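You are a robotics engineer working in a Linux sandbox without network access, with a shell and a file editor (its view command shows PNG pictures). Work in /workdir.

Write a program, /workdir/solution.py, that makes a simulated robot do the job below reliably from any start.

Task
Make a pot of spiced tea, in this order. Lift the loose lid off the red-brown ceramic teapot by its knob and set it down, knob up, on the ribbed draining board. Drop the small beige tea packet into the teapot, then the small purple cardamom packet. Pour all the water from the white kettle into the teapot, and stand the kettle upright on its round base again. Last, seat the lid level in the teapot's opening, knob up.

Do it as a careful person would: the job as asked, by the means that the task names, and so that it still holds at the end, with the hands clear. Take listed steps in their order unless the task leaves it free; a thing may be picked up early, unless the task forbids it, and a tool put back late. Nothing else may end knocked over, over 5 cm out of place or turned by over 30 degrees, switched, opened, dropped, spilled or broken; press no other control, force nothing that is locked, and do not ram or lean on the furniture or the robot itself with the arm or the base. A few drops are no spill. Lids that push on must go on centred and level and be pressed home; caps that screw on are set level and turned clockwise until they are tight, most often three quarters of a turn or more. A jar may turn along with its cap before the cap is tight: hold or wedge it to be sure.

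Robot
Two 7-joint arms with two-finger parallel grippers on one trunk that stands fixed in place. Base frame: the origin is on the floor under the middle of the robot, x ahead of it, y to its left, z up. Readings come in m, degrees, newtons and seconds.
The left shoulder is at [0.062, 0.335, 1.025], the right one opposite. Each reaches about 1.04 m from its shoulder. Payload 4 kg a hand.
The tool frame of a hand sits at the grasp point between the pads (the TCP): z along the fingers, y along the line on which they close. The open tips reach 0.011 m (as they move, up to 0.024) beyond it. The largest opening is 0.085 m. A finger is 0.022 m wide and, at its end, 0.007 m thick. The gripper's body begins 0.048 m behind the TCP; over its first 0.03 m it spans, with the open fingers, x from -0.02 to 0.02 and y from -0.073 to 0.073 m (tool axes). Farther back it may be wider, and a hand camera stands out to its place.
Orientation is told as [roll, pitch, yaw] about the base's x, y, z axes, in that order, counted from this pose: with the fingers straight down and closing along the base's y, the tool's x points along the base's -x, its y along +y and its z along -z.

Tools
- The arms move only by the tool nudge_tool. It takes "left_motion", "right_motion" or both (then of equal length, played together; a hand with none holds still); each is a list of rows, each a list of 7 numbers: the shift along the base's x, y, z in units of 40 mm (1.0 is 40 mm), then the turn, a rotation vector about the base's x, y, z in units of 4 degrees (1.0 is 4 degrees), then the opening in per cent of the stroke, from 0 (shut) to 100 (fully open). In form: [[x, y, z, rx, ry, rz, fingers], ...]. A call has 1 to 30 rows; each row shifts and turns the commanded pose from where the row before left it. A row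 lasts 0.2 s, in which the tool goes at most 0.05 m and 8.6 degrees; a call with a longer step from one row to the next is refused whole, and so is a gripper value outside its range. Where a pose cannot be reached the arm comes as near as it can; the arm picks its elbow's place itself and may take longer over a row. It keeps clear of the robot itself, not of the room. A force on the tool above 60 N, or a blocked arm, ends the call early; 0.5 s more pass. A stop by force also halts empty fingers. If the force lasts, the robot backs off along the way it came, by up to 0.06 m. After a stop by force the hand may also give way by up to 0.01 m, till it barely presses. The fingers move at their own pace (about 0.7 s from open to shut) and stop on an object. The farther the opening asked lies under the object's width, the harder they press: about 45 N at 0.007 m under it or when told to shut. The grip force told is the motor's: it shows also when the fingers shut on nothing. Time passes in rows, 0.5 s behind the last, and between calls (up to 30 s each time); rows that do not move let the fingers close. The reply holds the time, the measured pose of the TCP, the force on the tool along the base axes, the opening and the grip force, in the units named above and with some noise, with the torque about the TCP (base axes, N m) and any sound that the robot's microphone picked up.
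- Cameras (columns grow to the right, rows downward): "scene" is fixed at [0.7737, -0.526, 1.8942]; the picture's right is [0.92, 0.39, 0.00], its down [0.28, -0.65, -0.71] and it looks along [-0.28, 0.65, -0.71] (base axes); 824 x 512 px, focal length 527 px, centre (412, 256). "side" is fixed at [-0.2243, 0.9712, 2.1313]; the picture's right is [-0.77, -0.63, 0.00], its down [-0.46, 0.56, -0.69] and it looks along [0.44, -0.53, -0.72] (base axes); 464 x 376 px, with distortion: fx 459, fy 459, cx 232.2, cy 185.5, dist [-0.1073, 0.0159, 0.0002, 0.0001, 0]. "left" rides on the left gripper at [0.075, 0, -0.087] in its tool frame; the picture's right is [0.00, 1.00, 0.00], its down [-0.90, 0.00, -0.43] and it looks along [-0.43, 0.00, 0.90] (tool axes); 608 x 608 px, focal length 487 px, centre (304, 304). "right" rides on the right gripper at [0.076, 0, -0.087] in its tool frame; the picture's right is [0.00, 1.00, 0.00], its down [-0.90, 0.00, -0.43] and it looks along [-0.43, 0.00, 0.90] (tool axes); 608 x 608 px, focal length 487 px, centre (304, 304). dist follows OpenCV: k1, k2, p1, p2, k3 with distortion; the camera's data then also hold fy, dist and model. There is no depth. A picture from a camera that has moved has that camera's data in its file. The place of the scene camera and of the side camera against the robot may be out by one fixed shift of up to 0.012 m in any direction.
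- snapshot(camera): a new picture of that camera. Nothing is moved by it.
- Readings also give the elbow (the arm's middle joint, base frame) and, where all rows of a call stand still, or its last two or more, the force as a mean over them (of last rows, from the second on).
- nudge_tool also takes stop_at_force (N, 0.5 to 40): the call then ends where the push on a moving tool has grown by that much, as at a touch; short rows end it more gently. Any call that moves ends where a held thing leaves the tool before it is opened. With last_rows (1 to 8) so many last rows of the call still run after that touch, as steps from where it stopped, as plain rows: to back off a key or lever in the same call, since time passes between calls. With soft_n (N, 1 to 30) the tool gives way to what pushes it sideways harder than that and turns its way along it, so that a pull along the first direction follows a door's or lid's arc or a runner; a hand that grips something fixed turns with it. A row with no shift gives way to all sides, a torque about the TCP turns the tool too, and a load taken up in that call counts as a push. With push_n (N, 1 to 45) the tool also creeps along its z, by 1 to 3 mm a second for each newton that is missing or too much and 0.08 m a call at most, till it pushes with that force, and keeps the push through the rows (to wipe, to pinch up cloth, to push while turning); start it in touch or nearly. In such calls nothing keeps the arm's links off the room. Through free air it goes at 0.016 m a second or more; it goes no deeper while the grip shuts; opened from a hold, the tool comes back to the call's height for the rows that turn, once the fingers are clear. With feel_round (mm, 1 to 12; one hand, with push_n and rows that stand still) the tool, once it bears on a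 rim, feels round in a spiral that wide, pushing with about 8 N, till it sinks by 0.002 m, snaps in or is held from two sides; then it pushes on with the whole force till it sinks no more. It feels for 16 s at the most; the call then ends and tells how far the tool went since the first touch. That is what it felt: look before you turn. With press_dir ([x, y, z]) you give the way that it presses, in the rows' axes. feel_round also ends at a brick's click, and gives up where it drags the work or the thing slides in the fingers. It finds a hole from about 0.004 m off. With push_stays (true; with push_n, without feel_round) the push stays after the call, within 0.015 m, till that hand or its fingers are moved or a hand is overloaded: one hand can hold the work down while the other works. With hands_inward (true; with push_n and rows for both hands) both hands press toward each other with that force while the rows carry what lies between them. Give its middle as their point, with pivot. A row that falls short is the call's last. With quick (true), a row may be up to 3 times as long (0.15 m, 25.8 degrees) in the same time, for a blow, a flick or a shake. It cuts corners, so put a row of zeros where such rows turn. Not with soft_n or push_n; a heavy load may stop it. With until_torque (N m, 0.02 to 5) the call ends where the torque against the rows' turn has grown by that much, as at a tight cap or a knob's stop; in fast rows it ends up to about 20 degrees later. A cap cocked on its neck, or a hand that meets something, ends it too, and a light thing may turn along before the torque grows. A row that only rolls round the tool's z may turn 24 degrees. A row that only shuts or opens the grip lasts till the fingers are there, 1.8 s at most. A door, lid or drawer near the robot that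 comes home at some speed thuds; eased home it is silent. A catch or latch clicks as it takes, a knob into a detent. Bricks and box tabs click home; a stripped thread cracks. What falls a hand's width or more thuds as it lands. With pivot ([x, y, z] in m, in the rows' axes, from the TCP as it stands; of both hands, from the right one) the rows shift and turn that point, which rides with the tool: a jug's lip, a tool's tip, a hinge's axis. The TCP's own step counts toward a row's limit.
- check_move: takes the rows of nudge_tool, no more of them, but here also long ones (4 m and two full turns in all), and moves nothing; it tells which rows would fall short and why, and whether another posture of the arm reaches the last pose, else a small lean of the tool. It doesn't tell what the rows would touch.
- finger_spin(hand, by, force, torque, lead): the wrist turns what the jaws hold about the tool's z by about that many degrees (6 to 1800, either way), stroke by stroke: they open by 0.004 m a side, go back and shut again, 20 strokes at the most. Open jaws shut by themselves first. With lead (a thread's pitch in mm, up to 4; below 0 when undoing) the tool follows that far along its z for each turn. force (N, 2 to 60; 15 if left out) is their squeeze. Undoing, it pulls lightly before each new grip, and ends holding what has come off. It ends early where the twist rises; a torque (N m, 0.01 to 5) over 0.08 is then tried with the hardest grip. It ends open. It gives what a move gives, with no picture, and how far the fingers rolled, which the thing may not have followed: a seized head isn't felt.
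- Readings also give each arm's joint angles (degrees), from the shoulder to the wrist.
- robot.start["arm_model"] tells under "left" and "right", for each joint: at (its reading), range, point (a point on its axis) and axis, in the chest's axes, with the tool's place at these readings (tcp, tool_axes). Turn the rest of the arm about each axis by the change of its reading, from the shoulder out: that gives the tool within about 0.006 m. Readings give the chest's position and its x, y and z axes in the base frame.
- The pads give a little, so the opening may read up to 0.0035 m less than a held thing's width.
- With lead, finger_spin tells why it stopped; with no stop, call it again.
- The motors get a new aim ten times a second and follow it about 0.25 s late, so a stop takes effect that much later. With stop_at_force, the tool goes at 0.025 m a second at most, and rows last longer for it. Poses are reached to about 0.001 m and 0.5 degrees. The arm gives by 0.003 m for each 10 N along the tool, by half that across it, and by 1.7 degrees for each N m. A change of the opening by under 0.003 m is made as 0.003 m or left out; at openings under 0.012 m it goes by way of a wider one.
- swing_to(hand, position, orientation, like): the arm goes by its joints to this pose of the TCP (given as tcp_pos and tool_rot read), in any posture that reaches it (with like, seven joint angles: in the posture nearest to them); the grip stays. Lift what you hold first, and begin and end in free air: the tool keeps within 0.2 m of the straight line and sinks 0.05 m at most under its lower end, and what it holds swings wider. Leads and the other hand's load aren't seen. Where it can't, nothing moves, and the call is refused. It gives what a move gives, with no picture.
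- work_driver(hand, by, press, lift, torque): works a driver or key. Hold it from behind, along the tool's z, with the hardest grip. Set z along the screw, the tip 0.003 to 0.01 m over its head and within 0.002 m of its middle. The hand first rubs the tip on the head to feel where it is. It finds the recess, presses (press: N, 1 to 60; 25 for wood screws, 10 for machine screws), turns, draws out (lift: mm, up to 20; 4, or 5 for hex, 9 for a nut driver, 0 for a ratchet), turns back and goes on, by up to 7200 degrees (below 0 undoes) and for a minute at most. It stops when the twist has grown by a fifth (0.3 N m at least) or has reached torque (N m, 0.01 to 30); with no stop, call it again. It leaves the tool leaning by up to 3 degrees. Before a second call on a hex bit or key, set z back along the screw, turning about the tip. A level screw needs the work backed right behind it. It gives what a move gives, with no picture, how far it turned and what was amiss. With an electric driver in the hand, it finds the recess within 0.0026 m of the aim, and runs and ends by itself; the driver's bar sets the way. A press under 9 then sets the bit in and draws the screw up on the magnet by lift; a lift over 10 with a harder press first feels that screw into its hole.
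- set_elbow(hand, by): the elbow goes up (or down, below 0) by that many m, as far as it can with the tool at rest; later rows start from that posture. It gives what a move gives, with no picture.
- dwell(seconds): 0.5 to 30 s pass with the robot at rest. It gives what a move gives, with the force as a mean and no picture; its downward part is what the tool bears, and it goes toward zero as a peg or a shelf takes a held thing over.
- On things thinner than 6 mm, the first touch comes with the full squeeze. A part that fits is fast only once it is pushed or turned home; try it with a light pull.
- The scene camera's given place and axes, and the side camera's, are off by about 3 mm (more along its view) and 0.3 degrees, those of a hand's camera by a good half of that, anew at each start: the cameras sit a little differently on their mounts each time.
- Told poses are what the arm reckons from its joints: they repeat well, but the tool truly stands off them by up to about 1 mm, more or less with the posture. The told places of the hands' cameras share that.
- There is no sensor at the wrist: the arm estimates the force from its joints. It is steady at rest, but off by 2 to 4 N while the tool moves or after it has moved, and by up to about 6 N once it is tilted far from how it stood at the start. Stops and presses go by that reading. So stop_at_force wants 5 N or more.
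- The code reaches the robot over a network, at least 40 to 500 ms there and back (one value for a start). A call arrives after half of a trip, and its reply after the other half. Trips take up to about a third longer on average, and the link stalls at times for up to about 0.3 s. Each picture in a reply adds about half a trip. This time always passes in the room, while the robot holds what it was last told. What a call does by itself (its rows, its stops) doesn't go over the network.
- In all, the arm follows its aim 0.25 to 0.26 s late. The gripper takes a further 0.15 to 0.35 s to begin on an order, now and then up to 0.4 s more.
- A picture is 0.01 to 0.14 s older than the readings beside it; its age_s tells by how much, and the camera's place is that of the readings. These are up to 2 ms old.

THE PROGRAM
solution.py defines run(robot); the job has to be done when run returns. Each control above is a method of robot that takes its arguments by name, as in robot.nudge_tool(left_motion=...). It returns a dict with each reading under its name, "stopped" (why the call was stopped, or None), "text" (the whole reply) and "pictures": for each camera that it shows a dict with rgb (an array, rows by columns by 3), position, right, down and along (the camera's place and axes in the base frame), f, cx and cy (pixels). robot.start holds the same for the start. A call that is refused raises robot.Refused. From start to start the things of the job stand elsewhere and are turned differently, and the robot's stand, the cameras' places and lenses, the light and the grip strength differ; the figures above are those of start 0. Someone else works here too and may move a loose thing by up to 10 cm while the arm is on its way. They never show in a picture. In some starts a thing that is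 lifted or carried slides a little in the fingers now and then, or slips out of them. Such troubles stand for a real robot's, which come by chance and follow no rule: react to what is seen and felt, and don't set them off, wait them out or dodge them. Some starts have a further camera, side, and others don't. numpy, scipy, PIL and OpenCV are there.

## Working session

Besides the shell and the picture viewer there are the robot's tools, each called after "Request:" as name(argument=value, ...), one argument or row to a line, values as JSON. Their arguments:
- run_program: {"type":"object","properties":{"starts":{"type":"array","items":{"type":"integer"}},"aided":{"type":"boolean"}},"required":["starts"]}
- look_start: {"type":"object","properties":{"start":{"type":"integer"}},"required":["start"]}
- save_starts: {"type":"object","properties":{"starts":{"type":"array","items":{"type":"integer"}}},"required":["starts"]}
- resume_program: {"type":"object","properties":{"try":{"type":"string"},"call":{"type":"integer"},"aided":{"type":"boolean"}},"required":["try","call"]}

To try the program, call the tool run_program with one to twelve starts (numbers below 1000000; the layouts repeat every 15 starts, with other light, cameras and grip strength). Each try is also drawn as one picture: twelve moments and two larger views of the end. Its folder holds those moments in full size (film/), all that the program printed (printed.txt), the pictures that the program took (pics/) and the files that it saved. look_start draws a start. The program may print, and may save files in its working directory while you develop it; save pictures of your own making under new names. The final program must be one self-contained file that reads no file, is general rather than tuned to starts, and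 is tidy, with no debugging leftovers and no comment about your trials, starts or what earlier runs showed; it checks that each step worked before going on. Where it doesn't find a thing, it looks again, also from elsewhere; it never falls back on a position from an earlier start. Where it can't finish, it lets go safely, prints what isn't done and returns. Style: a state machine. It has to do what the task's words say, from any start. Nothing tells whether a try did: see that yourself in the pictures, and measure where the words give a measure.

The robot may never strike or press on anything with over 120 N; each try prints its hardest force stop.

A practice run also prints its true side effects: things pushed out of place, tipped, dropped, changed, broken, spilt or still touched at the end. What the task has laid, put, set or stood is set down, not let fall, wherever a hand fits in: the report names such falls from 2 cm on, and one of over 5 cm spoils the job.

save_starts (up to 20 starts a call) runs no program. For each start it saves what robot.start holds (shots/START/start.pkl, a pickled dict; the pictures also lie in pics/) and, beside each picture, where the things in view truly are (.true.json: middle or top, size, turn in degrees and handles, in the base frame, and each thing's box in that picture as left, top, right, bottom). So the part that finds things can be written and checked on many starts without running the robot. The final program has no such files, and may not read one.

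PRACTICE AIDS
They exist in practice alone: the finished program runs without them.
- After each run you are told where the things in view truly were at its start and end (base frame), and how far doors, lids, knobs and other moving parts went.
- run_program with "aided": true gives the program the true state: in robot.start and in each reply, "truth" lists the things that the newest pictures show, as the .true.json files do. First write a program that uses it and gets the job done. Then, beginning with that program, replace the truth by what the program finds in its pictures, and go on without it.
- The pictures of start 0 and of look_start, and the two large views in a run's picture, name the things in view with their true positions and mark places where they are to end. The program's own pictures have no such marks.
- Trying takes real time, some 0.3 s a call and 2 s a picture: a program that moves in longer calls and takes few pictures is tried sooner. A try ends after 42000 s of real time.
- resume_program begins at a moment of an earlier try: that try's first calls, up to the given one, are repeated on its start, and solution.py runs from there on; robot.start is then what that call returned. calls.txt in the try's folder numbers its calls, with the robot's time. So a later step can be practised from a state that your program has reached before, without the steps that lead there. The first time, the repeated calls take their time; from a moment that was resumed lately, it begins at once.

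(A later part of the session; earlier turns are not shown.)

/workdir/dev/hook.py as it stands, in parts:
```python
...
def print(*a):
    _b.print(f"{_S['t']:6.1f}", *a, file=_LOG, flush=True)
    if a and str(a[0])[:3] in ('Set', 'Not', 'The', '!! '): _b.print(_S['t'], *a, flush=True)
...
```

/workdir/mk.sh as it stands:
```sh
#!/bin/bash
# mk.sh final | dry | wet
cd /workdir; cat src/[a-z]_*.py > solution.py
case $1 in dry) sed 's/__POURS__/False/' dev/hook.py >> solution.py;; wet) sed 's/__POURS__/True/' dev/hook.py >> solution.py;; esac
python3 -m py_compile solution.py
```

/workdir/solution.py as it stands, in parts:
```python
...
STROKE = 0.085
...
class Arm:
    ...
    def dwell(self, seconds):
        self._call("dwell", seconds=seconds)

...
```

View /workdir/v/a.png

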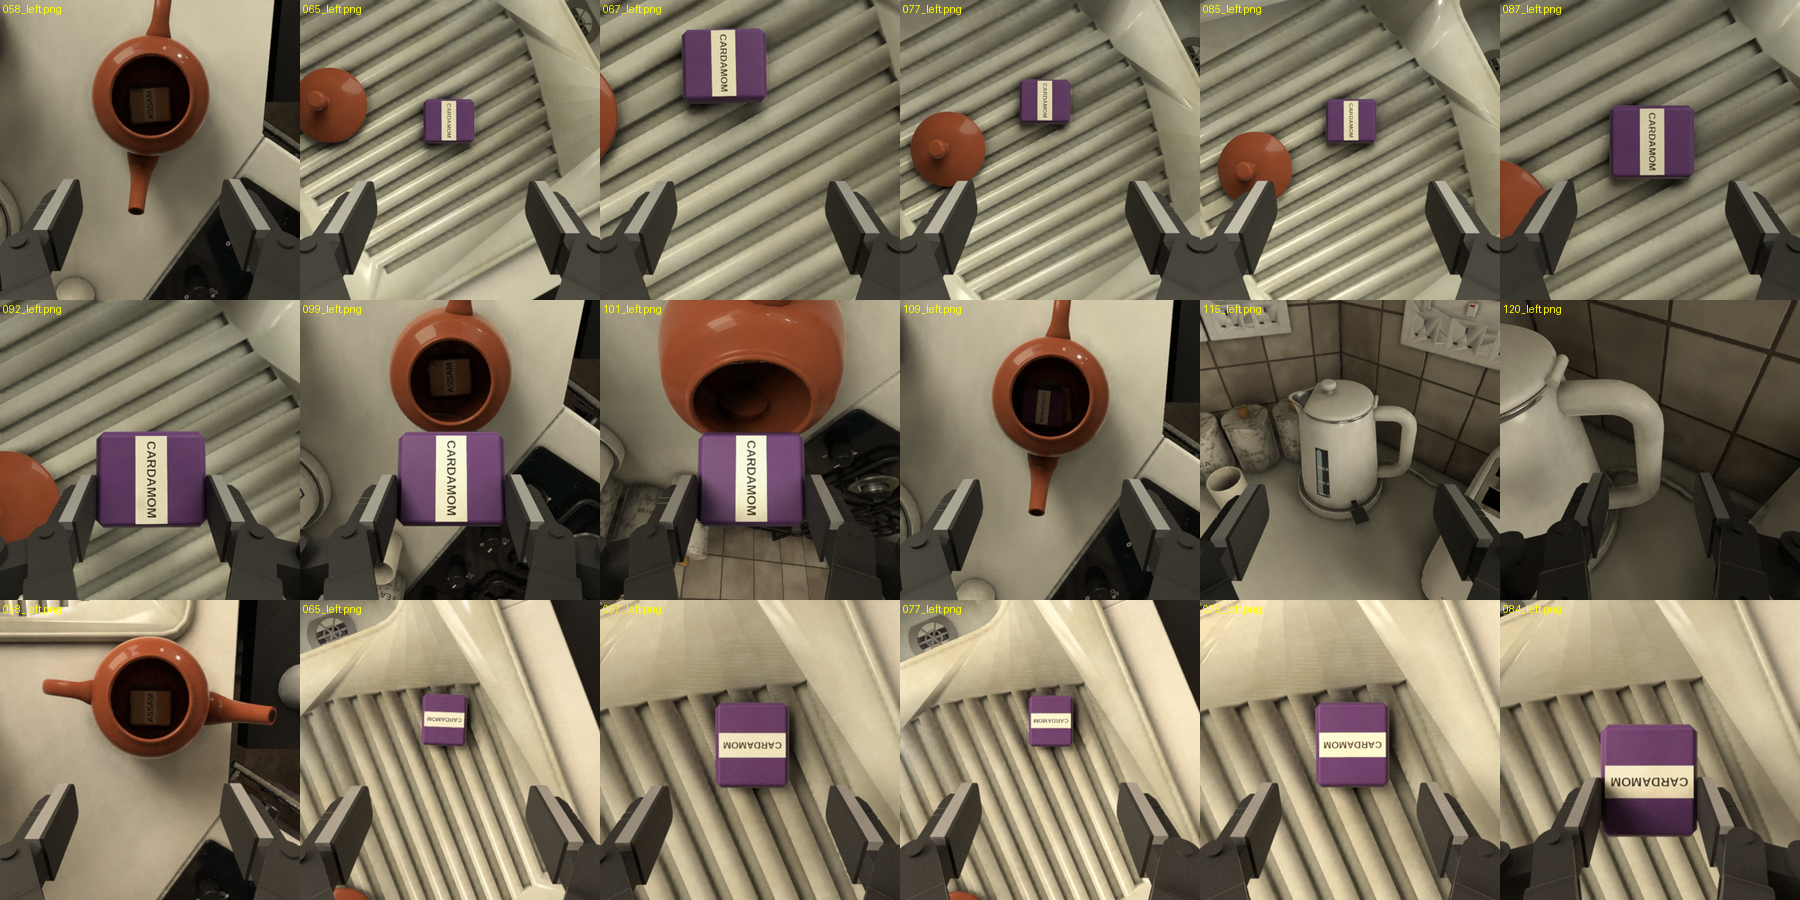

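```bash
cd /workdir; grep -hE "held (beige|purple)" runs/01[678]_*/log.txt | awk '{print $(NF-1), $NF}' | sort -k2 -n | awk '{a[NR]=$0} END{for(i=1;i<=25;i++) printf "%s | ", a[i]; print ""; print a[int(NR/2)], a[NR], NR}'; grep -E "held (beige|purple)" runs/017_start46/log.txt runs/017_start44/log.txt runs/016_start39/log.txt | cut -c1-150 | head -24; sed -n 66,82p runs/019_start51/calls.txt | tr '\n' ';'
```

```text
0.0496 3.6 | 0.0496 3.9 | 0.0495 4.0 | 0.0576 4.0 | 0.0495 4.2 | 0.0497 4.2 | 0.0576 4.2 | 0.0576 4.2 | 0.0496 4.4 | 0.0576 4.6 | 0.0576 4.6 | 0.0495 4.7 | 0.0497 4.7 | 0.0497 4.7 | 0.0576 4.8 | 0.0496 5.5 | 0.0495 5.6 | 0.0495 5.8 | 0.0495 5.8 | 0.0578 5.8 | 0.0495 5.9 | 0.0498 5.9 | 0.0578 5.9 | 0.0496 6.0 | 0.0496 6.0 | 
0.0576 7.6 0.0575 9.8 147
runs/017_start46/log.txt:  79.2    #15 held beige [ 6.1 -0.1 21.9] err [-0.8  1.  -0.4] w 0.0575 6.4
runs/017_start46/log.txt:  87.3    #16 held beige [ 5.1 -0.7 21.1] err [0.7 2.8 1.5] w 0.0575 6.5
runs/017_start46/log.txt:  89.4    #17 held beige [ 4.3 -0.9 21.7] err [0.2 1.7 2.9] w 0.0575 6.7
runs/017_start46/log.txt: 119.8    #23 held purple [ 4.8  0.4 25.2] err [-0.5 -0.3 -3. ] w 0.0497 7.1
runs/017_start46/log.txt: 130.8    #24 held purple [ 3.9 -0.5 23.9] err [ 0.6  2.9 -1.3] w 0.0497 7.4
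runs/017_start46/log.txt: 132.9    #25 held purple [ 3.6 -0.8 23.8] err [0.7 3.3 0.9] w 0.0497 6.7
runs/017_start44/log.txt:  55.6    #12 held beige [ 5.6  0.5 24.9] err [-1.8 -0.5 -2.1] w 0.0496 5.5
runs/017_start44/log.txt:  64.3    #13 held beige [ 6.8 -0.  23.9] err [-0.2  0.4  0.5] w 0.0496 6.0
runs/017_start44/log.txt:  66.5    #14 held beige [ 6.   0.3 23.8] err [-0.7  1.   0.7] w 0.0496 6.0
runs/017_start44/log.txt:  92.5    #20 held purple [ 3.5 -0.5 26.4] err [ 0.8 -0.1 -3.1] w 0.0496 6.5
runs/017_start44/log.txt:  97.5    #21 held purple [ 4.   0.4 25.2] err [-0.8  2.1 -2.2] w 0.0496 6.7
runs/017_start44/log.txt:  99.6    #22 held purple [ 3.7  0.9 24.8] err [-0.5  2.6  0.2] w 0.0496 6.3
runs/016_start39/log.txt:  55.9    #12 held beige [ 4.7  0.1 22.9] err [-1.7  1.4 -2. ] w 0.0573 8.2
runs/016_start39/log.txt:  62.1    #13 held beige [ 5.2  0.3 22. ] err [-0.3  3.1  0.2] w 0.0573 7.9
runs/016_start39/log.txt:  64.3    #14 held beige [ 4.8  0.8 20.6] err [0.  2.  2.3] w 0.0573 8.2
runs/016_start39/log.txt:  70.7    #15 held beige [ 5.5  0.3 21.9] err [ 0.2  2.8 -0.1] w 0.0573 8.1
runs/016_start39/log.txt:  73.0    #16 held beige [ 5.2  0.6 21. ] err [-0.1  2.   2.1] w 0.0573 7.7
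runs/016_start39/log.txt:  79.2    #17 held beige [ 5.4  0.5 22. ] err [ 0.4  2.9 -0.1] w 0.0573 8.2
runs/016_start39/log.txt:  81.3    #18 held beige [ 5.4 -0.2 21.2] err [-0.2  1.8  2.3] w 0.0573 8.3
runs/016_start39/log.txt:  87.5    #19 held beige [ 5.2  0.2 22.1] err [-0.2  2.9 -0.7] w 0.0573 8.2
runs/016_start39/log.txt:  89.8    #20 held beige [ 5.3  0.6 20.5] err [-0.7  1.8  2.8] w 0.0573 8.2
runs/016_start39/log.txt:  96.1    #21 held beige [ 5.7  0.4 21.9] err [-0.1  2.6 -0.4] w 0.0573 7.8
runs/016_start39/log.txt:  98.4    #22 held beige [ 5.3  0.7 20.9] err [-0.6  1.5  2. ] w 0.0573 7.9
runs/016_start39/log.txt: 124.0    #28 held purple [ 3.7  0.2 26.7] err [ 0.7  2.5 -4.1] w 0.0492 9.0
66 102.3 s nudge_tool;67 103.2 s nudge_tool;68 104.5 s swing_to;69 105.8 s nudge_tool;70 105.9 s snapshot;71 107.5 s nudge_tool;72 107.6 s snapshot;73 110.3 s nudge_tool;74 111.5 s nudge_tool;75 113.0 s nudge_tool;76 113.1 s snapshot;77 114.4 s dwell;78 115.4 s nudge_tool;79 117.0 s nudge_tool;80 123.6 s swing_to;81 123.7 s snapshot;82 125.6 s nudge_tool;
```

```bash
cd /workdir; ./mk.sh final; cat >> solution.py <<'E'


def run(robot):
    show = lambda r: (r['left_width'], r['left_grip_force'])
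    print('at resume', show(robot.start))
    print('held', [show(robot.dwell(seconds=0.5)) for _ in range(6)])
    row = lambda z, w: [[0, 0, z, 0, 0, 0, 100 * w / STROKE]]
    print('held, moved', [show(robot.nudge_tool(left_motion=row(z, .055))) for z in (.2, -.2, -.7, -.5)])
    robot.nudge_tool(left_motion=row(0, .078)); robot.nudge_tool(left_motion=row(1, .078) * 2)
    for w in (.055, .078, .047): print('empty', w, [show(robot.nudge_tool(left_motion=row(0, w))) for _ in range(3)])
E
```

```text
(no output)
```

Request:
resume_program(
  try="runs/019_start51",
  call=75,
)

```text
start 51: the program ran to its end; ended at 135 s after 21 calls; force stops 0; side effects: none; picture: runs/022_start51/film.png
truly, at the start (base frame, m): teapot lid middle [0.426, 0.463, 1.039], turned -97.0 degrees; draining board top [0.55, 0.085, 0.918], turned 0.0 degrees; assam packet middle [0.722, 0.219, 0.925], turned 71.0 degrees; teapot middle [0.426, 0.467, 0.969], turned -97.0 degrees; cardamom packet middle [0.497, 0.053, 0.925], turned 151.0 degrees; kettle middle [0.74, 0.623, 1.024], turned -60.0 degrees; tap spout middle [0.686, -0.211, 1.179], turned to 0.0 degrees (shut 0.0, open 72.0); cold tap middle [0.763, -0.285, 0.966], turned to 0.0 degrees (shut 0.0, open 80.0)
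truly, at the end (base frame, m): teapot lid middle [0.58, 0.163, 0.938], turned -97.0 degrees; draining board top [0.55, 0.085, 0.918], turned 0.0 degrees; assam packet middle [0.427, 0.471, 0.925], turned -86.0 degrees; teapot middle [0.426, 0.467, 0.969], turned -97.0 degrees; cardamom packet middle [0.552, 0.052, 0.925], turned 152.0 degrees; kettle middle [0.74, 0.623, 1.024], turned -60.0 degrees; sink plug middle [0.73, -0.11, 0.933], turned 0.0 degrees; corner cupboard drawer middle [0.467, 0.205, 0.796], slid to 0.0 (shut 0.0, open 0.39); hot tap middle [0.763, -0.155, 0.966], turned to 0.0 degrees (shut 0.0, open 80.0); tap spout middle [0.686, -0.211, 1.179], turned to 0.0 degrees (shut 0.0, open 72.0); toaster lever middle [0.755, 0.339, 1.032], slid to -0.0 (shut 0.0, open 0.068); toaster browning dial middle [0.785, 0.302, 0.944], turned to 100.0 degrees (shut 0.0, open 250.0); toaster cord middle [0.858, 0.22, 1.014]; toaster middle [0.755, 0.367, 0.995], turned 0.0 degrees; toaster plug middle [0.871, 0.221, 1.2], turned -90.0 degrees; cold tap middle [0.763, -0.285, 0.966], turned to 0.0 degrees (shut 0.0, open 80.0)
truly, parts that move: tap spout turns from 0 (shut) to 72 (open) degrees: 0 at the start, 0 to 0 on the way, 0 at the end; cold tap turns from 0 (shut) to 80 (open) degrees: 0 at the start, 0 to 0 on the way, 0 at the end; gas hob front left knob turns from 0 (shut) to 160 (open) degrees: 0 at the start, 0 to 0 on the way, 0 at the end; kettle switch turns from 0 (shut) to 14 (open) degrees: 0 at the start, 0 to 0 on the way, 0 at the end; kettle lid turns from 0 (shut) to 82 (open) degrees: -0 at the start, -0 to -0 on the way, -0 at the end; toaster lever slides from 0 (shut) to 68 (open) mm: -0 at the start, -0 to -0 on the way, -0 at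 the end; gas hob back left knob turns from 0 (shut) to 160 (open) degrees: 0 at the start, 0 to 0 on the way, 0 at the end; corner cupboard drawer slides from 0 (shut) to 390 (open) mm: 0 at the start, 0 to 0 on the way, 0 at the end
at resume (0.0579, 0.4)
held [(0.0576, 7.8), (0.0576, 7.7), (0.0576, 7.6), (0.0576, 8.0), (0.0576, 7.8), (0.0576, 8.3)]
held, moved [(0.0576, 7.6), (0.0576, 8.1), (0.0576, 7.7), (0.0573, 7.8)]
empty 0.055 [(0.0549, 0.1), (0.0549, 0.0), (0.0549, 0.0)]
empty 0.078 [(0.078, 0.0), (0.078, 0.0), (0.078, 0.2)]
empty 0.047 [(0.0468, 0.1), (0.0468, 0.0), (0.0468, 0.1)]
```

```bash
cd /workdir && cat mk.sh && wc -l src/*.py && cat src/h_job.py
```

```text
#!/bin/bash
# mk.sh final | dry | wet
cd /workdir; cat src/[a-z]_*.py > solution.py
case $1 in dry) sed 's/__POURS__/False/' dev/hook.py >> solution.py;; wet) sed 's/__POURS__/True/' dev/hook.py >> solution.py;; esac
python3 -m py_compile solution.py
   87 src/a_base.py
   90 src/c_pic.py
  123 src/d_fit.py
   42 src/e_things.py
  224 src/f_find.py
  177 src/g_arm.py
   83 src/h_job.py
  493 src/i_job.py
 1319 total
# ---------------------------------------------------------------------------- grips and paths

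LID_GRIP = Pose(np.array([0.0, 0.0, 0.0495]), hand_axes(0))
PACKET_LEAN = 25.0
DROP_TILT = 60.0  # steep enough for the opening, flat enough not to land on its edge
HANDLE_GRIP = Pose(HANDLE_BAR, turn(0, -3, 0) @ hand_axes(90, 66)).backed(-0.005)

# Tilt of the kettle, height of its lip over the rim, and how far the lip stays short of the middle.
POUR_PATH = np.array([(15, 0.235, 0.040), (30, 0.170, 0.030), (45, 0.115, 0.020), (55, 0.080, 0.016),
                      (60, 0.068, 0.015), (70, 0.035, 0.014), (80, 0.013, 0.013), (90, 0.005, 0.012),
                      (108, 0.005, 0.008)])

# The tilts between two looks at the hold, and the turn for each row.
POUR_STAGES = (((30, 45, 50), 4.0), ((55, 60), 1.5), ((60, 63, 66, 69), 0.61), ((72, 75, 78), 0.61),
               ((81, 84), 0.61), ((87, 90), 0.61), ((93, 96), 0.61), ((99, 102, 105, 108), 0.61))

OVERVIEWS = {
    "counter": viewing(np.array([0.48, 0.42, COUNTER]), 0.48, 0, 35),
    "board": viewing(np.array([0.62, 0.08, COUNTER]), 0.51, 0, 38),
    "near board": viewing(np.array([0.42, 0.15, COUNTER]), 0.45, 0, 22),
    "board by the sink": viewing(np.array([0.46, -0.03, COUNTER]), 0.43, -15, 24),
    "far board": viewing(np.array([0.66, 0.11, COUNTER]), 0.43, 0, 30),
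    "far counter": viewing(np.array([0.55, 0.55, COUNTER]), 0.50, 35, 38),
    "near counter": viewing(np.array([0.30, 0.45, COUNTER]), 0.42, 0, 12),
}
WALL_VIEWS = [viewing(np.array([0.48, 0.42, 1.33]), 0.0, azimuth, 72) for azimuth in (40, 60, 20)]


def packet_grip(packet, level, azimuth):
    """The tool's pose on a packet, from the side nearest to `azimuth`, and the packet's width there."""
    short_side = azimuth_of(packet.axes[:, 0])
    quarters = round(wrapped(azimuth - short_side) / 90)
    azimuth, width = short_side + 90 * quarters, PACKET_SIDES[1 - quarters % 2]
    tips = at_height(packet.place, level + 0.0066) - 0.006 * heading(azimuth)
    return Pose(tips, hand_axes(azimuth, PACKET_LEAN)).backed(tip_reach(width)), width


def dipping(mouth, hold, depth):
    """The tool's pose that tilts the held packet and dips its lower edge into the middle of `mouth`."""
    face = hold.axes[:, 2]
    axes = hand_axes(-90, np.degrees(np.arctan2(face[0], -face[2])) - DROP_TILT)
    corners = hold.point(PACKET) @ axes.T
    middle = (corners.min(axis=0) + corners.max(axis=0)) / 2
    return Pose(mouth - at_height(middle, corners[:, 2].min() + depth), axes)


def hand_flanks(width):
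    """Points on the outer sides of the open hand, in the tool's frame."""
    flank = spaced(np.array([[0, width / 2 + 0.017, 0.02], [0, width / 2 + 0.025, -0.03], [0, 0.073, -0.05],
                             [-0.02, 0.073, -0.08], [-0.04, 0.03, -0.16]]), 16)[0]
    return np.vstack([flank, flank * (1, -1, 1)])


def likely_holds(width):
    """Ways in which the kettle may hang in the hand: slid, twisted, and sagging so that it parts the jaws."""
    sag = np.clip(1600 * (width - 0.0226), 0.0, 12.0)
    twists = ((0, -sag, 0), (-5, -sag, 4), (-5, -sag, -4), (0, 0, 0), (-6, 0, 2), (-7, 0, -3))
    holds = [HANDLE_GRIP.inverse().then(Pose(HANDLE_BAR - turn(*twist) @ HANDLE_BAR, turn(*twist))) for twist in twists]
    return [hold.shifted([-0.002, 0.001, slide]) for hold in holds for slide in (-0.012, -0.006, 0.0, 0.006, 0.012)]


def pouring(pot, azimuth, tilt):
    """The kettle's pose when it is tilted toward `azimuth` with its lip over the teapot."""
    height, short = (np.interp(tilt, POUR_PATH[:, 0], POUR_PATH[:, column]) for column in (1, 2))
    axes = turn(0, 0, azimuth + 180) @ turn(0, -tilt, 0)
    return Pose(pot.point([0, 0, RIM + height]) - short * heading(azimuth) - axes @ KETTLE_LIP, axes)


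def pouring_side(pot):
    """The direction in which to pour: easy for the arm, and not over the teapot's spout."""
    def awkwardness(azimuth):
        distances = [wrist_distance(pouring(pot, azimuth, tilt).then(HANDLE_GRIP)) for tilt in POUR_PATH[:, 0]]
        off_spout = abs(wrapped(2 * (azimuth - azimuth_of(pot.axes[:, 0])))) / 2
        return abs(azimuth - 62) + 1.5 * max(0, 15 - off_spout) + 1000 * max(0, 0.30 - min(distances))
    return min(range(20, 95, 5), key=awkwardness)


def way_out(seat):
    """Poses that take the kettle from its base toward the robot, under the cupboard and past the toaster."""
    homeward = unit(at_height(-seat.place, 0.0))
    return [seat.shifted(out * homeward + up * UP) for out, up in ((0.0, 0.055), (0.13, 0.13), (0.24, 0.175))]
```

```bash
cd /workdir && cat src/i_job.py
```

```text
# ---------------------------------------------------------------------------- the job


class State(Enum):
    SURVEY = "look round"
    GRASP_LID = "take the lid by its knob"
    PARK_LID = "set the lid on the draining board"
    CHECK_PARKED_LID = "check the lid on the draining board"
    GRASP_PACKET = "take a packet"
    DROP_PACKET = "drop the packet into the teapot"
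    CHECK_PACKET = "check the packet in the teapot"
    GRASP_KETTLE = "take the kettle"
    POUR = "pour the water"
    STAND_KETTLE = "stand the kettle on its base"
    CHECK_KETTLE = "check the kettle on its base"
    CHECK_WATER = "check the water in the teapot"
    SEAT_LID = "seat the lid in the teapot"
    CHECK_SEATED_LID = "check the lid in the teapot"
    WITHDRAW = "take the hand away"


class Goal(NamedTuple):
    words: str
    thing: str
    grasp: State
    carry: State


LID_OFF = Goal("the lid set down on the draining board", "lid", State.GRASP_LID, State.PARK_LID)
TEA_IN = Goal("the tea packet in the teapot", "beige", State.GRASP_PACKET, State.DROP_PACKET)
SPICE_IN = Goal("the cardamom packet in the teapot", "purple", State.GRASP_PACKET, State.DROP_PACKET)
WATER_IN = Goal("the water poured into the teapot", "kettle", State.GRASP_KETTLE, State.POUR)
KETTLE_BACK = Goal("the kettle back on its base", "kettle", State.GRASP_KETTLE, State.STAND_KETTLE)
LID_ON = Goal("the lid seated in the teapot", "lid", State.GRASP_LID, State.SEAT_LID)

HELD_WIDTHS = {"lid": (0.014, 0.024), "beige": (0.044, 0.068), "purple": (0.044, 0.068), "kettle": (0.019, 0.036)}
TRIES_PER_STATE = 8


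class Job:
    """The state machine: each State is a method that returns the next one or raises Setback."""

    def __init__(self, robot):
        self.arm = Arm(robot)
        self.goals = [LID_OFF, TEA_IN, SPICE_IN, WATER_IN, KETTLE_BACK, LID_ON]
        self.unseen = []         # goals that were worked through, but whose result no picture shows
        self.known = {}          # where each thing was last seen
        self.pot_afar = {}       # where each fixed camera saw the teapot at that time
        self.held = None         # the name of the thing in the hand
        self.hold = None         # its pose in the tool's frame
        self.seat = None         # the kettle's pose in the middle of its base
        self.side = None         # the azimuth toward which the kettle is tilted

    def run(self):
        state, tries = State.SURVEY, Counter()
        while state:
            tries[state, len(self.goals)] += 1
            if tries[state, len(self.goals)] > TRIES_PER_STATE:
                self.give_up()
                break
            try:
                state = getattr(self, state.name.lower())()
            except Setback as setback:
                print(f"Setback while trying to {state.value}: {setback}")
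                state = self.recover(state)
        for goal in self.unseen:
            print(f"Not confirmed by a picture: {goal.words}")
        for goal in self.goals:
            print(f"Not done: {goal.words}")
        if not self.goals and not self.unseen:
            print("The tea is made.")

    def due(self):
        """The state that the first open goal asks for."""
        if not self.goals:
            return State.WITHDRAW
        return self.goals[0].carry if self.held else self.goals[0].grasp

    def goal_reached(self):
        self.goals.pop(0)
        return self.due()

    # ---- seeing

    def see(self, name, picture):
        """Looks for a thing in a picture."""
        if name == "ribs":
            return find_ribs(picture)
        if name in ("beige", "purple"):
            return find_packet(picture, name)
        pot = find_pot(picture, self.known.get("teapot"))
        if name == "teapot":
            return pot
        if pot is None or pot_is_open(picture, pot):
            return find_lid(picture)
        return find_lid_on_pot(picture, pot) or find_lid(picture) or lid_seat(pot)

    def look(self):
        """A picture from the hand, in which a held lid or packet is measured and then left out."""
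        picture = self.arm.look()
        if self.held:
            self.check_grip()
            part = LID_DISC if self.held == "lid" else Solid(PACKET, self.held)
            slack = (0.003, 0.002, 0.005, 3, 3, 0) if self.held == "lid" else (0.005, 0.005, 0.004, 6, 6, 6)
            fit = measure_held(picture, [part], self.carried(), self.arm.pose.place, slack)
            if fit.support > 0.6:
                self.hold = self.arm.pose.inverse().then(fit.pose)
            picture.hide(self.carried().point(part.points), 8)
        return picture

    def locate(self, name):
        """Where a thing is: where it was last seen, else where a search finds it."""
        if self.known.get(name) is None:
            self.known[name] = self.search(name)
        if self.known[name] is None:
            raise Setback(f"{name}: found nowhere")
        return self.known[name]

    def search(self, name):
        first = "counter" if name == "teapot" or (name == "lid" and LID_OFF in self.goals) else "board"
        for view in sorted(OVERVIEWS, key=lambda view: view != first):
            self.arm.travel(OVERVIEWS[view])
            found = self.see(name, self.look())
            if found is not None:
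                return found
        cameras = self.arm.fixed_cameras if name in ("teapot", "lid") else []  # too coarse for the rest
        sightings = (self.see(name, self.arm.picture(camera)) for camera in cameras)
        return next((found for found in sightings if found is not None), None)

    def confirm(self, name, picture, tolerance):
        """Takes a thing's place from a new picture; it has to be about where it was."""
        before, now = self.known[name], self.see(name, picture)
        self.known[name] = now
        if now is None:
            raise Setback(f"{name}: not where it was")
        if apart(before.place, now.place) > tolerance:
            raise Setback(f"{name}: moved by {apart(before.place, now.place):.3f} m")
        return now

    def look_into_pot(self):
        self.arm.travel(viewing(self.locate("teapot").point([0, 0, RIM]), 0.24, -90))
        picture = self.look()
        self.confirm("teapot", picture, 0.05)
        return picture

    def check_pot_below(self):
        """Makes sure, with the hand close over it, that the teapot is still there."""
        if not pot_stands_at(self.look(), self.known["teapot"]):
            raise Setback("teapot: not under the hand")

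    def pot_from_afar(self, within=0.035):
        """Where the fixed cameras see the teapot, if that is near where the hand saw it."""
        known, sightings = self.known["teapot"], {}
        for camera in self.arm.fixed_cameras:
            picture = self.arm.picture(camera)
            if self.held:
                picture.hide(self.carried().point(KETTLE_BODY.points))
            sightings[camera] = find_pot(picture, self.pot_afar.get(camera, known))
        return {camera: pot for camera, pot in sightings.items() if pot and apart(pot.place, known.place) < within}

    def pot_has_moved(self):
        shifts = [apart(pot.place, self.pot_afar[camera].place)
                  for camera, pot in self.pot_from_afar(within=0.14).items() if camera in self.pot_afar]
        return min(shifts, default=0.0) > 0.012

    def look_at_kettle(self):
        self.arm.grip(STROKE)
        for view in WALL_VIEWS:
            self.arm.travel(view, LEVEL_HAND_POSTURE)
            picture = self.look()
            kettle = self.seat and find_kettle([picture], [self.seat], lean=3)
            kettle = kettle or find_kettle([picture], search_kettle(picture), lean=3 if self.seat else 0)
            if kettle is not None:
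                return kettle
        raise Setback("kettle: found nowhere")

    def measure_kettle(self):
        """Finds from its handle how the kettle hangs in the hand."""
        self.check_grip()
        picture, tool = self.arm.picture(), self.arm.pose
        fits = [measure_held(picture, HANDLE_CLOSE_UP, tool.then(hold), tool.place, (0.001, 0.004, 0.003, 3, 2, 3))
                for hold in [self.hold, *likely_holds(self.arm.width)]]
        fit = max(fits, key=lambda fit: fit.support)
        if fit.support > 0.6:
            self.hold = tool.inverse().then(fit.pose)

    # ---- handling

    def holding(self):
        low, high = HELD_WIDTHS.get(self.held, (0.0, 0.0))
        return low < self.arm.width < high and self.arm.grip_force > 2.0

    def check_grip(self):
        if not self.holding():
            raise Setback(f"{self.held}: not in the fingers")

    def carried(self):
        """The held thing's pose."""
        return self.arm.pose.then(self.hold)

    def tool_for(self, pose):
        """The tool's pose that brings the held thing to `pose`."""
        return pose.then(self.hold.inverse())

    def take(self, name, grip, opening):
        """Goes the last way to `grip` and closes on the thing."""
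        if self.arm.feel(grip, 20, pace=0.005) > 0.004 and self.arm.feel(grip, 20) > 0.004:
            raise Setback(f"{name}: something is in the way of the fingers")
        self.arm.grip(opening)
        self.held, self.hold = name, self.arm.pose.inverse().then(self.known.pop(name))
        self.check_grip()

    def lower_onto(self, pose, force):
        """Lowers the held thing until it bears; returns whether that is as low as `pose`."""
        self.arm.move(self.tool_for(pose.shifted(0.014 * UP)), pace=0.012)
        goal = self.tool_for(pose.shifted(-0.004 * UP))
        bears_low = self.arm.feel(goal, force) < 0.0065 or self.arm.feel(goal, force) < 0.009
        self.check_grip()
        return bears_low

    def release(self, opening):
        self.arm.grip(opening)
        self.held = None

    def clutter(self, but=None):
        """Points on the loose things whose places are known."""
        shapes = {"teapot": np.vstack([POT_BODY.points, POT_SPOUT, POT_HANDLE, POT_SPOUT * (-1, 1, 1)]),
                  "lid": np.vstack([LID_DISC.points, LID_KNOB.points]), "beige": PACKET, "purple": PACKET}
        return np.vstack([np.zeros(3)] + [self.known[name].point(points) for name, points in shapes.items()
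                                          if name != but and self.known.get(name) is not None])

    def free_spot(self):
        """A place well within the ribs, in easy reach and clear of the other things."""
        ribs, clutter = self.locate("ribs"), self.clutter()
        low, high = ribs.min(axis=0)[0], ribs.max(axis=0)[0]

        def merit(spot):
            room, depth = apart(clutter, spot).min(), depth_within(ribs, spot)
            return (min(room, 0.11) + 3 * min(room, 0.06) + 3 * min(depth, 0.06) + 0.2 * depth
                    - 0.05 * apart(spot, SHOULDER) - 2 * max(0, apart(spot, SHOULDER) - 0.58))
        return max(box(np.arange(low[0], high[0], 0.01), np.arange(low[1], high[1], 0.01), [BOARD]), key=merit)

    def set_on_ribs(self):
        """Sets the held lid or packet down on a free part of the draining board."""
        name = self.held
        azimuth = azimuth_of(hand_axes(0) @ self.hold.axes[:, 0])
        places = (self.carried().place, self.free_spot() - 0.05 * heading(0))
        self.arm.move(*(drawn_in(self.tool_for(upright(at_height(place, COUNTER + RIM + 0.03), azimuth)))
                        for place in places))
        picture = self.look()
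        for packet in {"beige", "purple"} - {name}:
            self.known[packet] = self.see(packet, picture) or self.known.get(packet)
        rest = upright(self.free_spot() + (0.0 if name == "lid" else PACKET_THICKNESS / 2) * UP, azimuth)
        self.arm.move(self.tool_for(rest.shifted(0.04 * UP)))
        self.look()
        if not self.lower_onto(rest, 8):
            self.known["beige"] = self.known["purple"] = None
            raise Setback(f"{name}: something lies under it")
        self.known[name] = self.carried()
        self.release(self.arm.width + 0.03)
        self.arm.move(drawn_in(self.arm.pose.backed(0.10)))

    def packet_side(self, name):
        """The azimuth from which the hand has the most room at a packet."""
        packet, ribs, clutter = self.known[name], self.locate("ribs"), self.clutter(but=name)

        def crowding(azimuth):
            grip, width = packet_grip(packet, BOARD, azimuth)
            flanks = grip.point(hand_flanks(width))
            room = np.linalg.norm(flanks[:, None] - clutter, axis=2).min()
            overhang = np.mean([max(0.0, -depth_within(ribs, point)) for point in flanks])
            roll = abs(elbow_up_posture(grip)[6])
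            return ((not within_reach(grip)) + (not within_reach(grip.backed(0.05))) + (roll > 150)
                    + 10 * max(0.0, 0.025 - room) + overhang + 1e-4 * roll)
        return min(azimuth_of(packet.axes[:, 0]) + np.arange(0, 360, 90), key=crowding)

    def level_under(self, packet):
        off_board = depth_within(self.known["ribs"], packet.place) < -0.045
        return COUNTER if off_board and packet.place[2] - PACKET_THICKNESS / 2 < BOARD - 0.0045 else BOARD

    def carry_kettle(self, poses, spin=4.0):
        self.arm.move(*map(self.tool_for, poses), pace=0.025, spin=spin)
        self.measure_kettle()

    def tilt_kettle(self, tilts, spin):
        self.carry_kettle([pouring(self.known["teapot"], self.side, tilt) for tilt in tilts], spin)

    def right_kettle(self):
        """Takes a tilted kettle back along the pouring path."""
        now = np.degrees(np.arccos(self.carried().axes[2, 2]))
        if now > 25:
            self.tilt_kettle([tilt for tilt in POUR_PATH[::-1, 0] if tilt < now - 2], spin=3)

    # ---- the states

    def survey(self):
        self.arm.grip(STROKE)
        calibrated = False
        for view, names in (("board", ("ribs", "beige", "purple")), ("counter", ("teapot", "lid"))):
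            self.arm.travel(OVERVIEWS[view])
            calibrated = calibrated or self.arm.calibrate()
            picture = self.look()
            self.known.update({name: self.see(name, picture) for name in names})
        for name in ("ribs", "beige", "purple", "teapot"):
            self.locate(name)
        return self.due()

    def grasp_lid(self):
        lid = upright(self.locate("lid").place)
        self.arm.grip(0.05)
        self.arm.travel(lid.then(LID_GRIP).backed(0.10))
        lid = upright(self.confirm("lid", self.look(), 0.03).place)
        self.arm.move(drawn_in(lid.then(LID_GRIP).backed(0.035)))
        lid = self.known["lid"] = upright(self.confirm("lid", self.look(), 0.008).place)
        self.take("lid", lid.then(LID_GRIP), 0.0)
        self.arm.move(drawn_in(self.arm.pose.backed(0.04)), pace=0.015)
        self.look()
        return self.due()

    def park_lid(self):
        self.set_on_ribs()
        return State.CHECK_PARKED_LID

    def check_parked_lid(self):
        self.known["lid"] = find_lid(self.look())
        if depth_within(self.known["ribs"], self.locate("lid").place) < 0.0:
            return State.GRASP_LID
        return self.goal_reached()

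    def grasp_packet(self):
        name = self.goals[0].thing
        packet = self.locate(name)
        side = self.packet_side(name)
        grip, width = packet_grip(packet, BOARD, side)
        self.arm.grip(width + 0.02)
        self.arm.travel(grip.backed(0.11).shifted(0.05 * UP))
        grip, _ = packet_grip(self.confirm(name, self.look(), 0.02), BOARD, side)
        self.arm.move(drawn_in(grip.backed(0.045)))
        packet = self.confirm(name, self.look(), 0.008)
        grip, seen_width = packet_grip(packet, self.level_under(packet), side)
        if seen_width != width:
            raise Setback(f"{name}: turned")
        self.take(name, grip, width - 0.003)
        self.arm.move(drawn_in(grip.backed(0.06)), pace=0.02)
        self.look()
        return self.due()

    def drop_packet(self):
        mouth = self.locate("teapot").point([0, 0, RIM])
        self.arm.travel(Pose(mouth + 0.145 * UP + 0.03 * heading(90), hand_axes(-90)))
        mouth = self.confirm("teapot", self.look(), 0.03).point([0, 0, RIM])
        self.arm.move(dipping(mouth, self.hold, -0.025))
        self.check_pot_below()
        self.arm.move(dipping(mouth, self.hold, -0.012), pace=0.012)
        dipped = dipping(mouth, self.hold, 0.012)
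        if self.arm.feel(dipped, 8, pace=0.005) > 0.006 and self.arm.feel(dipped, 8) > 0.006:
            raise Setback("the packet does not go into the opening")
        self.check_grip()
        self.release(self.arm.width + 0.015)
        self.arm.move(self.arm.pose.shifted(0.05 * UP))
        return State.CHECK_PACKET

    def check_packet(self):
        name = self.goals[0].thing
        if not packet_in_pot(self.look_into_pot(), self.known["teapot"], name):
            self.known[name] = self.search(name)
            if self.known[name] is not None:
                return State.GRASP_PACKET
            self.unseen.append(self.goals[0])
            self.look_into_pot()
        self.pot_afar = self.pot_from_afar()
        return self.goal_reached()

    def grasp_kettle(self):
        kettle = self.look_at_kettle()
        self.arm.grip(0.047)
        self.arm.travel(kettle.then(HANDLE_GRIP).backed(0.10), LEVEL_HAND_POSTURE)
        self.known["kettle"] = near = find_kettle([self.look()], [kettle])
        if near is None or apart(near.place, kettle.place) > 0.012:
            raise Setback("kettle: not where it was")
        grip = near.then(HANDLE_GRIP)
        self.arm.move(grip.backed(0.04), pace=0.02)
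        self.take("kettle", grip, 0.0)
        self.seat = self.seat or near
        self.arm.move(grip.shifted(0.05 * UP), pace=0.008)
        self.measure_kettle()
        return self.due()

    def pour(self):
        self.right_kettle()
        height = self.carried().place[2]
        self.carry_kettle([pose for pose in way_out(self.seat) if pose.place[2] > height - 0.02])
        self.side = pouring_side(self.known["teapot"])
        self.tilt_kettle([15], spin=4.0)
        self.hold = HANDLE_GRIP.inverse()  # tilted further, the kettle's weight takes the sag out of the hold
        for tilts, spin in POUR_STAGES:
            if tilts[0] < 70 and self.pot_has_moved():
                print("The teapot has moved: the kettle goes back until the hand has seen it again.")
                return State.STAND_KETTLE
            self.tilt_kettle(tilts, spin)
        self.arm.dwell(2.0)
        self.check_grip()
        return self.goal_reached()

    def stand_kettle(self):
        self.right_kettle()
        height = self.carried().place[2]
        self.carry_kettle([pose for pose in way_out(self.seat)[:0:-1] if pose.place[2] < height + 0.04])
        for height in (0.05, 0.025):
            self.carry_kettle([self.seat.shifted(height * UP)])
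        self.lower_onto(self.seat, 15)
        self.release(0.047)
        self.arm.move(self.arm.pose.backed(0.10), pace=0.02)
        return State.CHECK_KETTLE

    def check_kettle(self):
        kettle = self.look_at_kettle()
        if apart(kettle.place, self.seat.place) > 0.009 or kettle.axes[2, 2] < np.cos(np.radians(2.5)):
            return State.GRASP_KETTLE
        return State.CHECK_WATER

    def check_water(self):
        wet = water_in_pot(self.look_into_pot(), self.known["teapot"])
        if WATER_IN in self.goals:
            self.pot_afar = self.pot_from_afar()
            return self.due()
        if not wet:
            self.unseen.append(WATER_IN)
        return self.goal_reached()

    def seat_lid(self):
        hover = lid_seat(self.locate("teapot")).shifted(0.085 * UP - 0.045 * heading(0))
        self.arm.move(drawn_in(self.tool_for(upright(at_height(self.arm.pose.place, hover.place[2])))),
                      self.tool_for(hover))
        seat = lid_seat(self.confirm("teapot", self.look(), 0.025))
        self.arm.move(self.tool_for(seat.shifted(0.03 * UP)), pace=0.02)
        if not self.lower_onto(seat, 8):
            raise Setback("the lid does not go into the opening")
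        self.check_pot_below()
        self.known["lid"] = seat
        self.release(0.05)
        self.arm.move(self.arm.pose.backed(0.10))
        return State.CHECK_SEATED_LID

    def check_seated_lid(self):
        self.arm.travel(lid_seat(self.locate("teapot")).then(LID_GRIP).backed(0.10))
        picture = self.look()
        pot = self.confirm("teapot", picture, 0.03)
        lid = find_lid_on_pot(picture, pot)
        if lid is None or apart(lid.place, pot.place) > 0.006:
            self.known["lid"] = None
            return State.GRASP_LID
        return self.goal_reached()

    def withdraw(self):
        self.arm.grip(STROKE)
        self.arm.travel(OVERVIEWS["near counter"])

    # ---- trouble

    def recover(self, state):
        """Gets the hand into free air and tells the state to go on with."""
        with suppress(Setback):
            self.arm.dwell(0.5)
            if not self.holding():
                self.release(max(self.arm.opening, 0.047))
                self.arm.move(drawn_in(self.arm.pose.backed(0.08)), pace=0.02)
            elif self.held != "kettle":
                self.arm.move(drawn_in(self.arm.pose.shifted(0.03 * UP)), pace=0.015)
        if state is State.SURVEY or state.name.startswith("CHECK"):
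            return state
        if state is State.DROP_PACKET and not self.held:
            return State.CHECK_PACKET
        if state is State.STAND_KETTLE:
            return state if self.held else State.CHECK_KETTLE
        return self.due()

    def give_up(self):
        """Sets down what the hand holds and takes the hand away."""
        for _ in range(TRIES_PER_STATE):
            try:
                if self.held == "kettle":
                    self.stand_kettle()
                elif self.held:
                    self.set_on_ribs()
                self.withdraw()
                return
            except Setback:
                self.recover(State.WITHDRAW)


def run(robot):
    Job(robot).run()
```

```bash
cd /workdir && cat src/a_base.py src/g_arm.py
```

```text
"""Makes a pot of spiced tea with the left arm.

Lengths are in metres and angles in degrees, in the robot's base frame unless said otherwise.
"""
from collections import Counter
from contextlib import suppress
from enum import Enum
from typing import NamedTuple, Optional

import cv2
import numpy as np
from scipy.ndimage import map_coordinates
from scipy.spatial.transform import Rotation

# ---------------------------------------------------------------------------- geometry

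UP = np.array([0.0, 0.0, 1.0])
FINGERS_DOWN = np.diag([-1.0, 1.0, -1.0])


def unit(vector):
    return vector / np.linalg.norm(vector, axis=-1, keepdims=True)


def heading(azimuth):
    """Level unit vector."""
    return np.array([np.cos(np.radians(azimuth)), np.sin(np.radians(azimuth)), 0.0])


def azimuth_of(vector):
    return float(np.degrees(np.arctan2(vector[1], vector[0])))


def wrapped(angle):
    return (angle + 180.0) % 360.0 - 180.0


def apart(a, b):
    """Distance seen from above."""
    return np.linalg.norm(np.asarray(a)[..., :2] - np.asarray(b)[..., :2], axis=-1)


def at_height(point, z):
    return np.array([point[0], point[1], z])


def turn(*vector):
    """Rotation matrix of a rotation vector."""
    return Rotation.from_rotvec(vector, degrees=True).as_matrix()


def turn_between(a, b):
    """Rotation vector that takes the axes a to the axes b."""
    return Rotation.from_matrix(b @ a.T).as_rotvec(degrees=True)


class Pose(NamedTuple):
    """A place and a set of axes (the matrix's columns)."""
    place: np.ndarray
    axes: np.ndarray

    def point(self, local):
        return self.place + np.asarray(local) @ self.axes.T

    def local(self, point):
        return (np.asarray(point) - self.place) @ self.axes

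    def then(self, other):
        """The pose `other`, which is given relative to this one."""
        return Pose(self.point(other.place), self.axes @ other.axes)

    def inverse(self):
        return Pose(-self.place @ self.axes, self.axes.T)

    def shifted(self, shift):
        return Pose(self.place + shift, self.axes)

    def backed(self, distance):
        """Drawn back along its own z."""
        return self.shifted(-distance * self.axes[:, 2])


def hand_axes(azimuth, lean=0.0):
    """Fingers down, the camera on the side of `azimuth`; `lean` swings the tips that way."""
    return turn(0, 0, azimuth + 180) @ turn(0, lean, 0) @ FINGERS_DOWN


# ---------------------------------------------------------------------------- the arm

SHOULDER = np.array([0.062, 0.335, 1.025])
WRIST_BEHIND = 0.309
STROKE = 0.085
CAMERA = np.array([0.075, 0.0, -0.087])
ABOVE_FINGERS = np.array([-0.235, 0.0, 0.972])  # the camera's line of sight that the fingers leave free
LEVEL_HAND_POSTURE = [-36, 19, -39, 107, 95, 33, -101]
TRAVEL_HEIGHT = COUNTER + 0.25


class Setback(Exception):
    """A step did not work."""


def tip_reach(width):
    """How far the finger tips stand beyond the TCP at this opening."""
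    return 0.024 - 0.057 * (1 - np.sqrt(1 - (width / 0.114 - 0.1045) ** 2))


def finger_pads(width):
    """The dark pads and the pale plates that carry them, in the tool's frame."""
    tip, parts = tip_reach(width) - 0.0013, []
    corner = ring(0.0048, 0.0, 0, 90, 5)[:, :2] + (0.0059, tip - 0.0048)
    face = np.vstack([corner, [(0.0107, tip - 0.037)]])
    for side in (1, -1):
        front, back, outside = side * (width / 2 + np.array([0.0, 0.0016, 0.0068]))
        parts.append(Solid(np.vstack([box((x, -x), (front, back), [z]) for x, z in face]), "dark", 60))
        parts.append(Solid(box([0.0107], (back, outside), (tip - 0.037, tip - 0.0024)), "light", 50))
    return parts


def finger_blocks(width):
    """Each finger and its knuckle as convex blocks, in the tool's frame."""
    tip, half = tip_reach(width), width / 2
    finger = box((-0.012, 0.012), (half, half + 0.009), (tip, tip - 0.04))
    knuckle = np.vstack([box((-0.019, 0.019), (half + 0.002, half + 0.022), [tip - 0.044]),
                         box((-0.02, 0.02), (0.012, 0.073), [-0.051])])
    return [block * (1, side, 1) for block in (finger, knuckle) for side in (1, -1)]


def wrist_distance(pose):
    return np.linalg.norm(pose.backed(WRIST_BEHIND).place - SHOULDER)


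def within_reach(pose):
    return 0.27 < wrist_distance(pose) < 0.715


def drawn_in(pose):
    """The pose, shifted level toward the shoulder until the arm reaches it."""
    inward = unit(at_height(SHOULDER - pose.backed(WRIST_BEHIND).place, 0.0))
    for distance in np.arange(0.0, 0.2, 0.01):
        if wrist_distance(pose.shifted(distance * inward)) < 0.71:
            break
    return pose.shifted(distance * inward)


def overhead(pose):
    return drawn_in(Pose(at_height(pose.place, max(pose.place[2], TRAVEL_HEIGHT)), pose.axes))


def elbow_up_posture(pose):
    """Rough joint angles for a pose with the fingers more or less down."""
    bearing = azimuth_of(pose.backed(WRIST_BEHIND).place - SHOULDER)
    roll = wrapped(bearing - azimuth_of(pose.axes[:, 1]) - 90.0)
    return [-bearing, 20, 0, 90, 0, 70, roll]


def viewing(target, distance, azimuth=0.0, lean=15.0):
    """The hand's pose for a clear picture of `target`."""
    axes = hand_axes(azimuth, lean)
    return Pose(target - axes @ (CAMERA + distance * ABOVE_FINGERS), axes)


class Arm:
    """The left arm, its gripper and the cameras."""

    def __init__(self, robot):
        self.robot = robot
        self.camera_shift = np.zeros(3)
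        self.fixed_cameras = [name for name in ("scene", "side") if name in robot.start["pictures"]]
        self._note(robot.start)
        self.opening = min(self.width, STROKE)

    def _note(self, reply):
        axes = Rotation.from_euler("xyz", reply["left_tool_rot"], degrees=True).as_matrix() @ FINGERS_DOWN
        self.pose = Pose(np.array(reply["left_tcp_pos"], float), axes)
        self.width = reply["left_width"]
        self.grip_force = reply["left_grip_force"]

    def _call(self, control, **arguments):
        try:
            reply = getattr(self.robot, control)(**arguments)
        except self.robot.Refused as refusal:
            raise Setback(f"{control} was refused: {refusal}") from refusal
        if "left_tcp_pos" in reply:
            self._note(reply)
        return reply

    def _nudge(self, stops, **options):
        """One row to each stop; returns why the call was stopped, or None."""
        rows = [[*(b.place - a.place) / 0.04, *turn_between(a.axes, b.axes) / 4, 100 * self.opening / STROKE]
                for a, b in zip([self.pose, *stops], stops)]
        return self._call("nudge_tool", left_motion=np.array(rows).tolist(), **options)["stopped"]

    def _stops(self, poses, pace, spin):
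        stops = []
        for a, b in zip([self.pose, *poses], poses):
            shift, rotation = b.place - a.place, turn_between(a.axes, b.axes)
            count = int(max(np.linalg.norm(shift) / pace, np.linalg.norm(rotation) / spin) + 0.999) or 1
            stops += [Pose(a.place + share * shift, turn(*share * rotation) @ a.axes)
                      for share in np.arange(1, count + 1) / count]
        return stops

    def _expect(self, pose, stopped):
        if stopped:
            raise Setback(stopped)
        if np.linalg.norm(self.pose.place - pose.place) > 0.008 or \
                np.linalg.norm(turn_between(self.pose.axes, pose.axes)) > 4:
            raise Setback("the arm fell short of a pose")

    def move(self, *poses, pace=0.03, spin=7.0):
        """Goes through the poses on straight lines, by at most `pace` and `spin` a row."""
        stops = self._stops(poses, pace, spin)
        for first in range(0, len(stops), 30):
            batch = stops[first:first + 30]
            self._expect(batch[-1], self._nudge(batch))

    def feel(self, pose, force, pace=0.002):
        """Creeps toward a pose until it meets that force; returns the distance left."""
        self._nudge(self._stops([pose], pace, 2.0)[:30], stop_at_force=force)
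        return np.linalg.norm(self.pose.place - pose.place)

    def rise(self):
        if self.pose.place[2] < TRAVEL_HEIGHT - 0.02:
            self.move(overhead(self.pose))

    def travel(self, pose, posture=None):
        """Rises above the things on the counter, swings over by the joints and comes down to the pose."""
        self.rise()
        high = overhead(pose)
        orientation = Rotation.from_matrix(high.axes @ FINGERS_DOWN).as_euler("xyz", degrees=True)
        reply = self._call("swing_to", hand="left", position=high.place.tolist(), orientation=orientation.tolist(),
                           like=[float(angle) for angle in posture or elbow_up_posture(high)])
        self._expect(high, reply["stopped"])
        if high.place[2] > pose.place[2]:
            self.move(drawn_in(pose))

    def grip(self, opening):
        self.opening = float(np.clip(opening, 0.0, STROKE))
        self._nudge([self.pose])

    def dwell(self, seconds):
        self._call("dwell", seconds=seconds)

    def picture(self, camera="left"):
        picture = Picture(self._call("snapshot", camera=camera)["pictures"][camera])
        if camera == "left":
            picture.eye += self.pose.axes @ self.camera_shift
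        return picture

    def look(self):
        """A picture from the hand with the fingers left out."""
        picture = self.picture()
        for block in finger_blocks(self.width):
            picture.hide(self.pose.point(block))
        return picture

    def calibrate(self):
        """Finds how the hand's camera sits on its mount from where it sees the open fingers."""
        fit = fit_outline([self.picture()], finger_pads(self.width), self.pose, (0.003, 0.003, 0.003, 0, 0, 0))
        if fit.support > 0.7:
            self.camera_shift -= self.pose.local(fit.pose.place)
        return fit.support > 0.7
```

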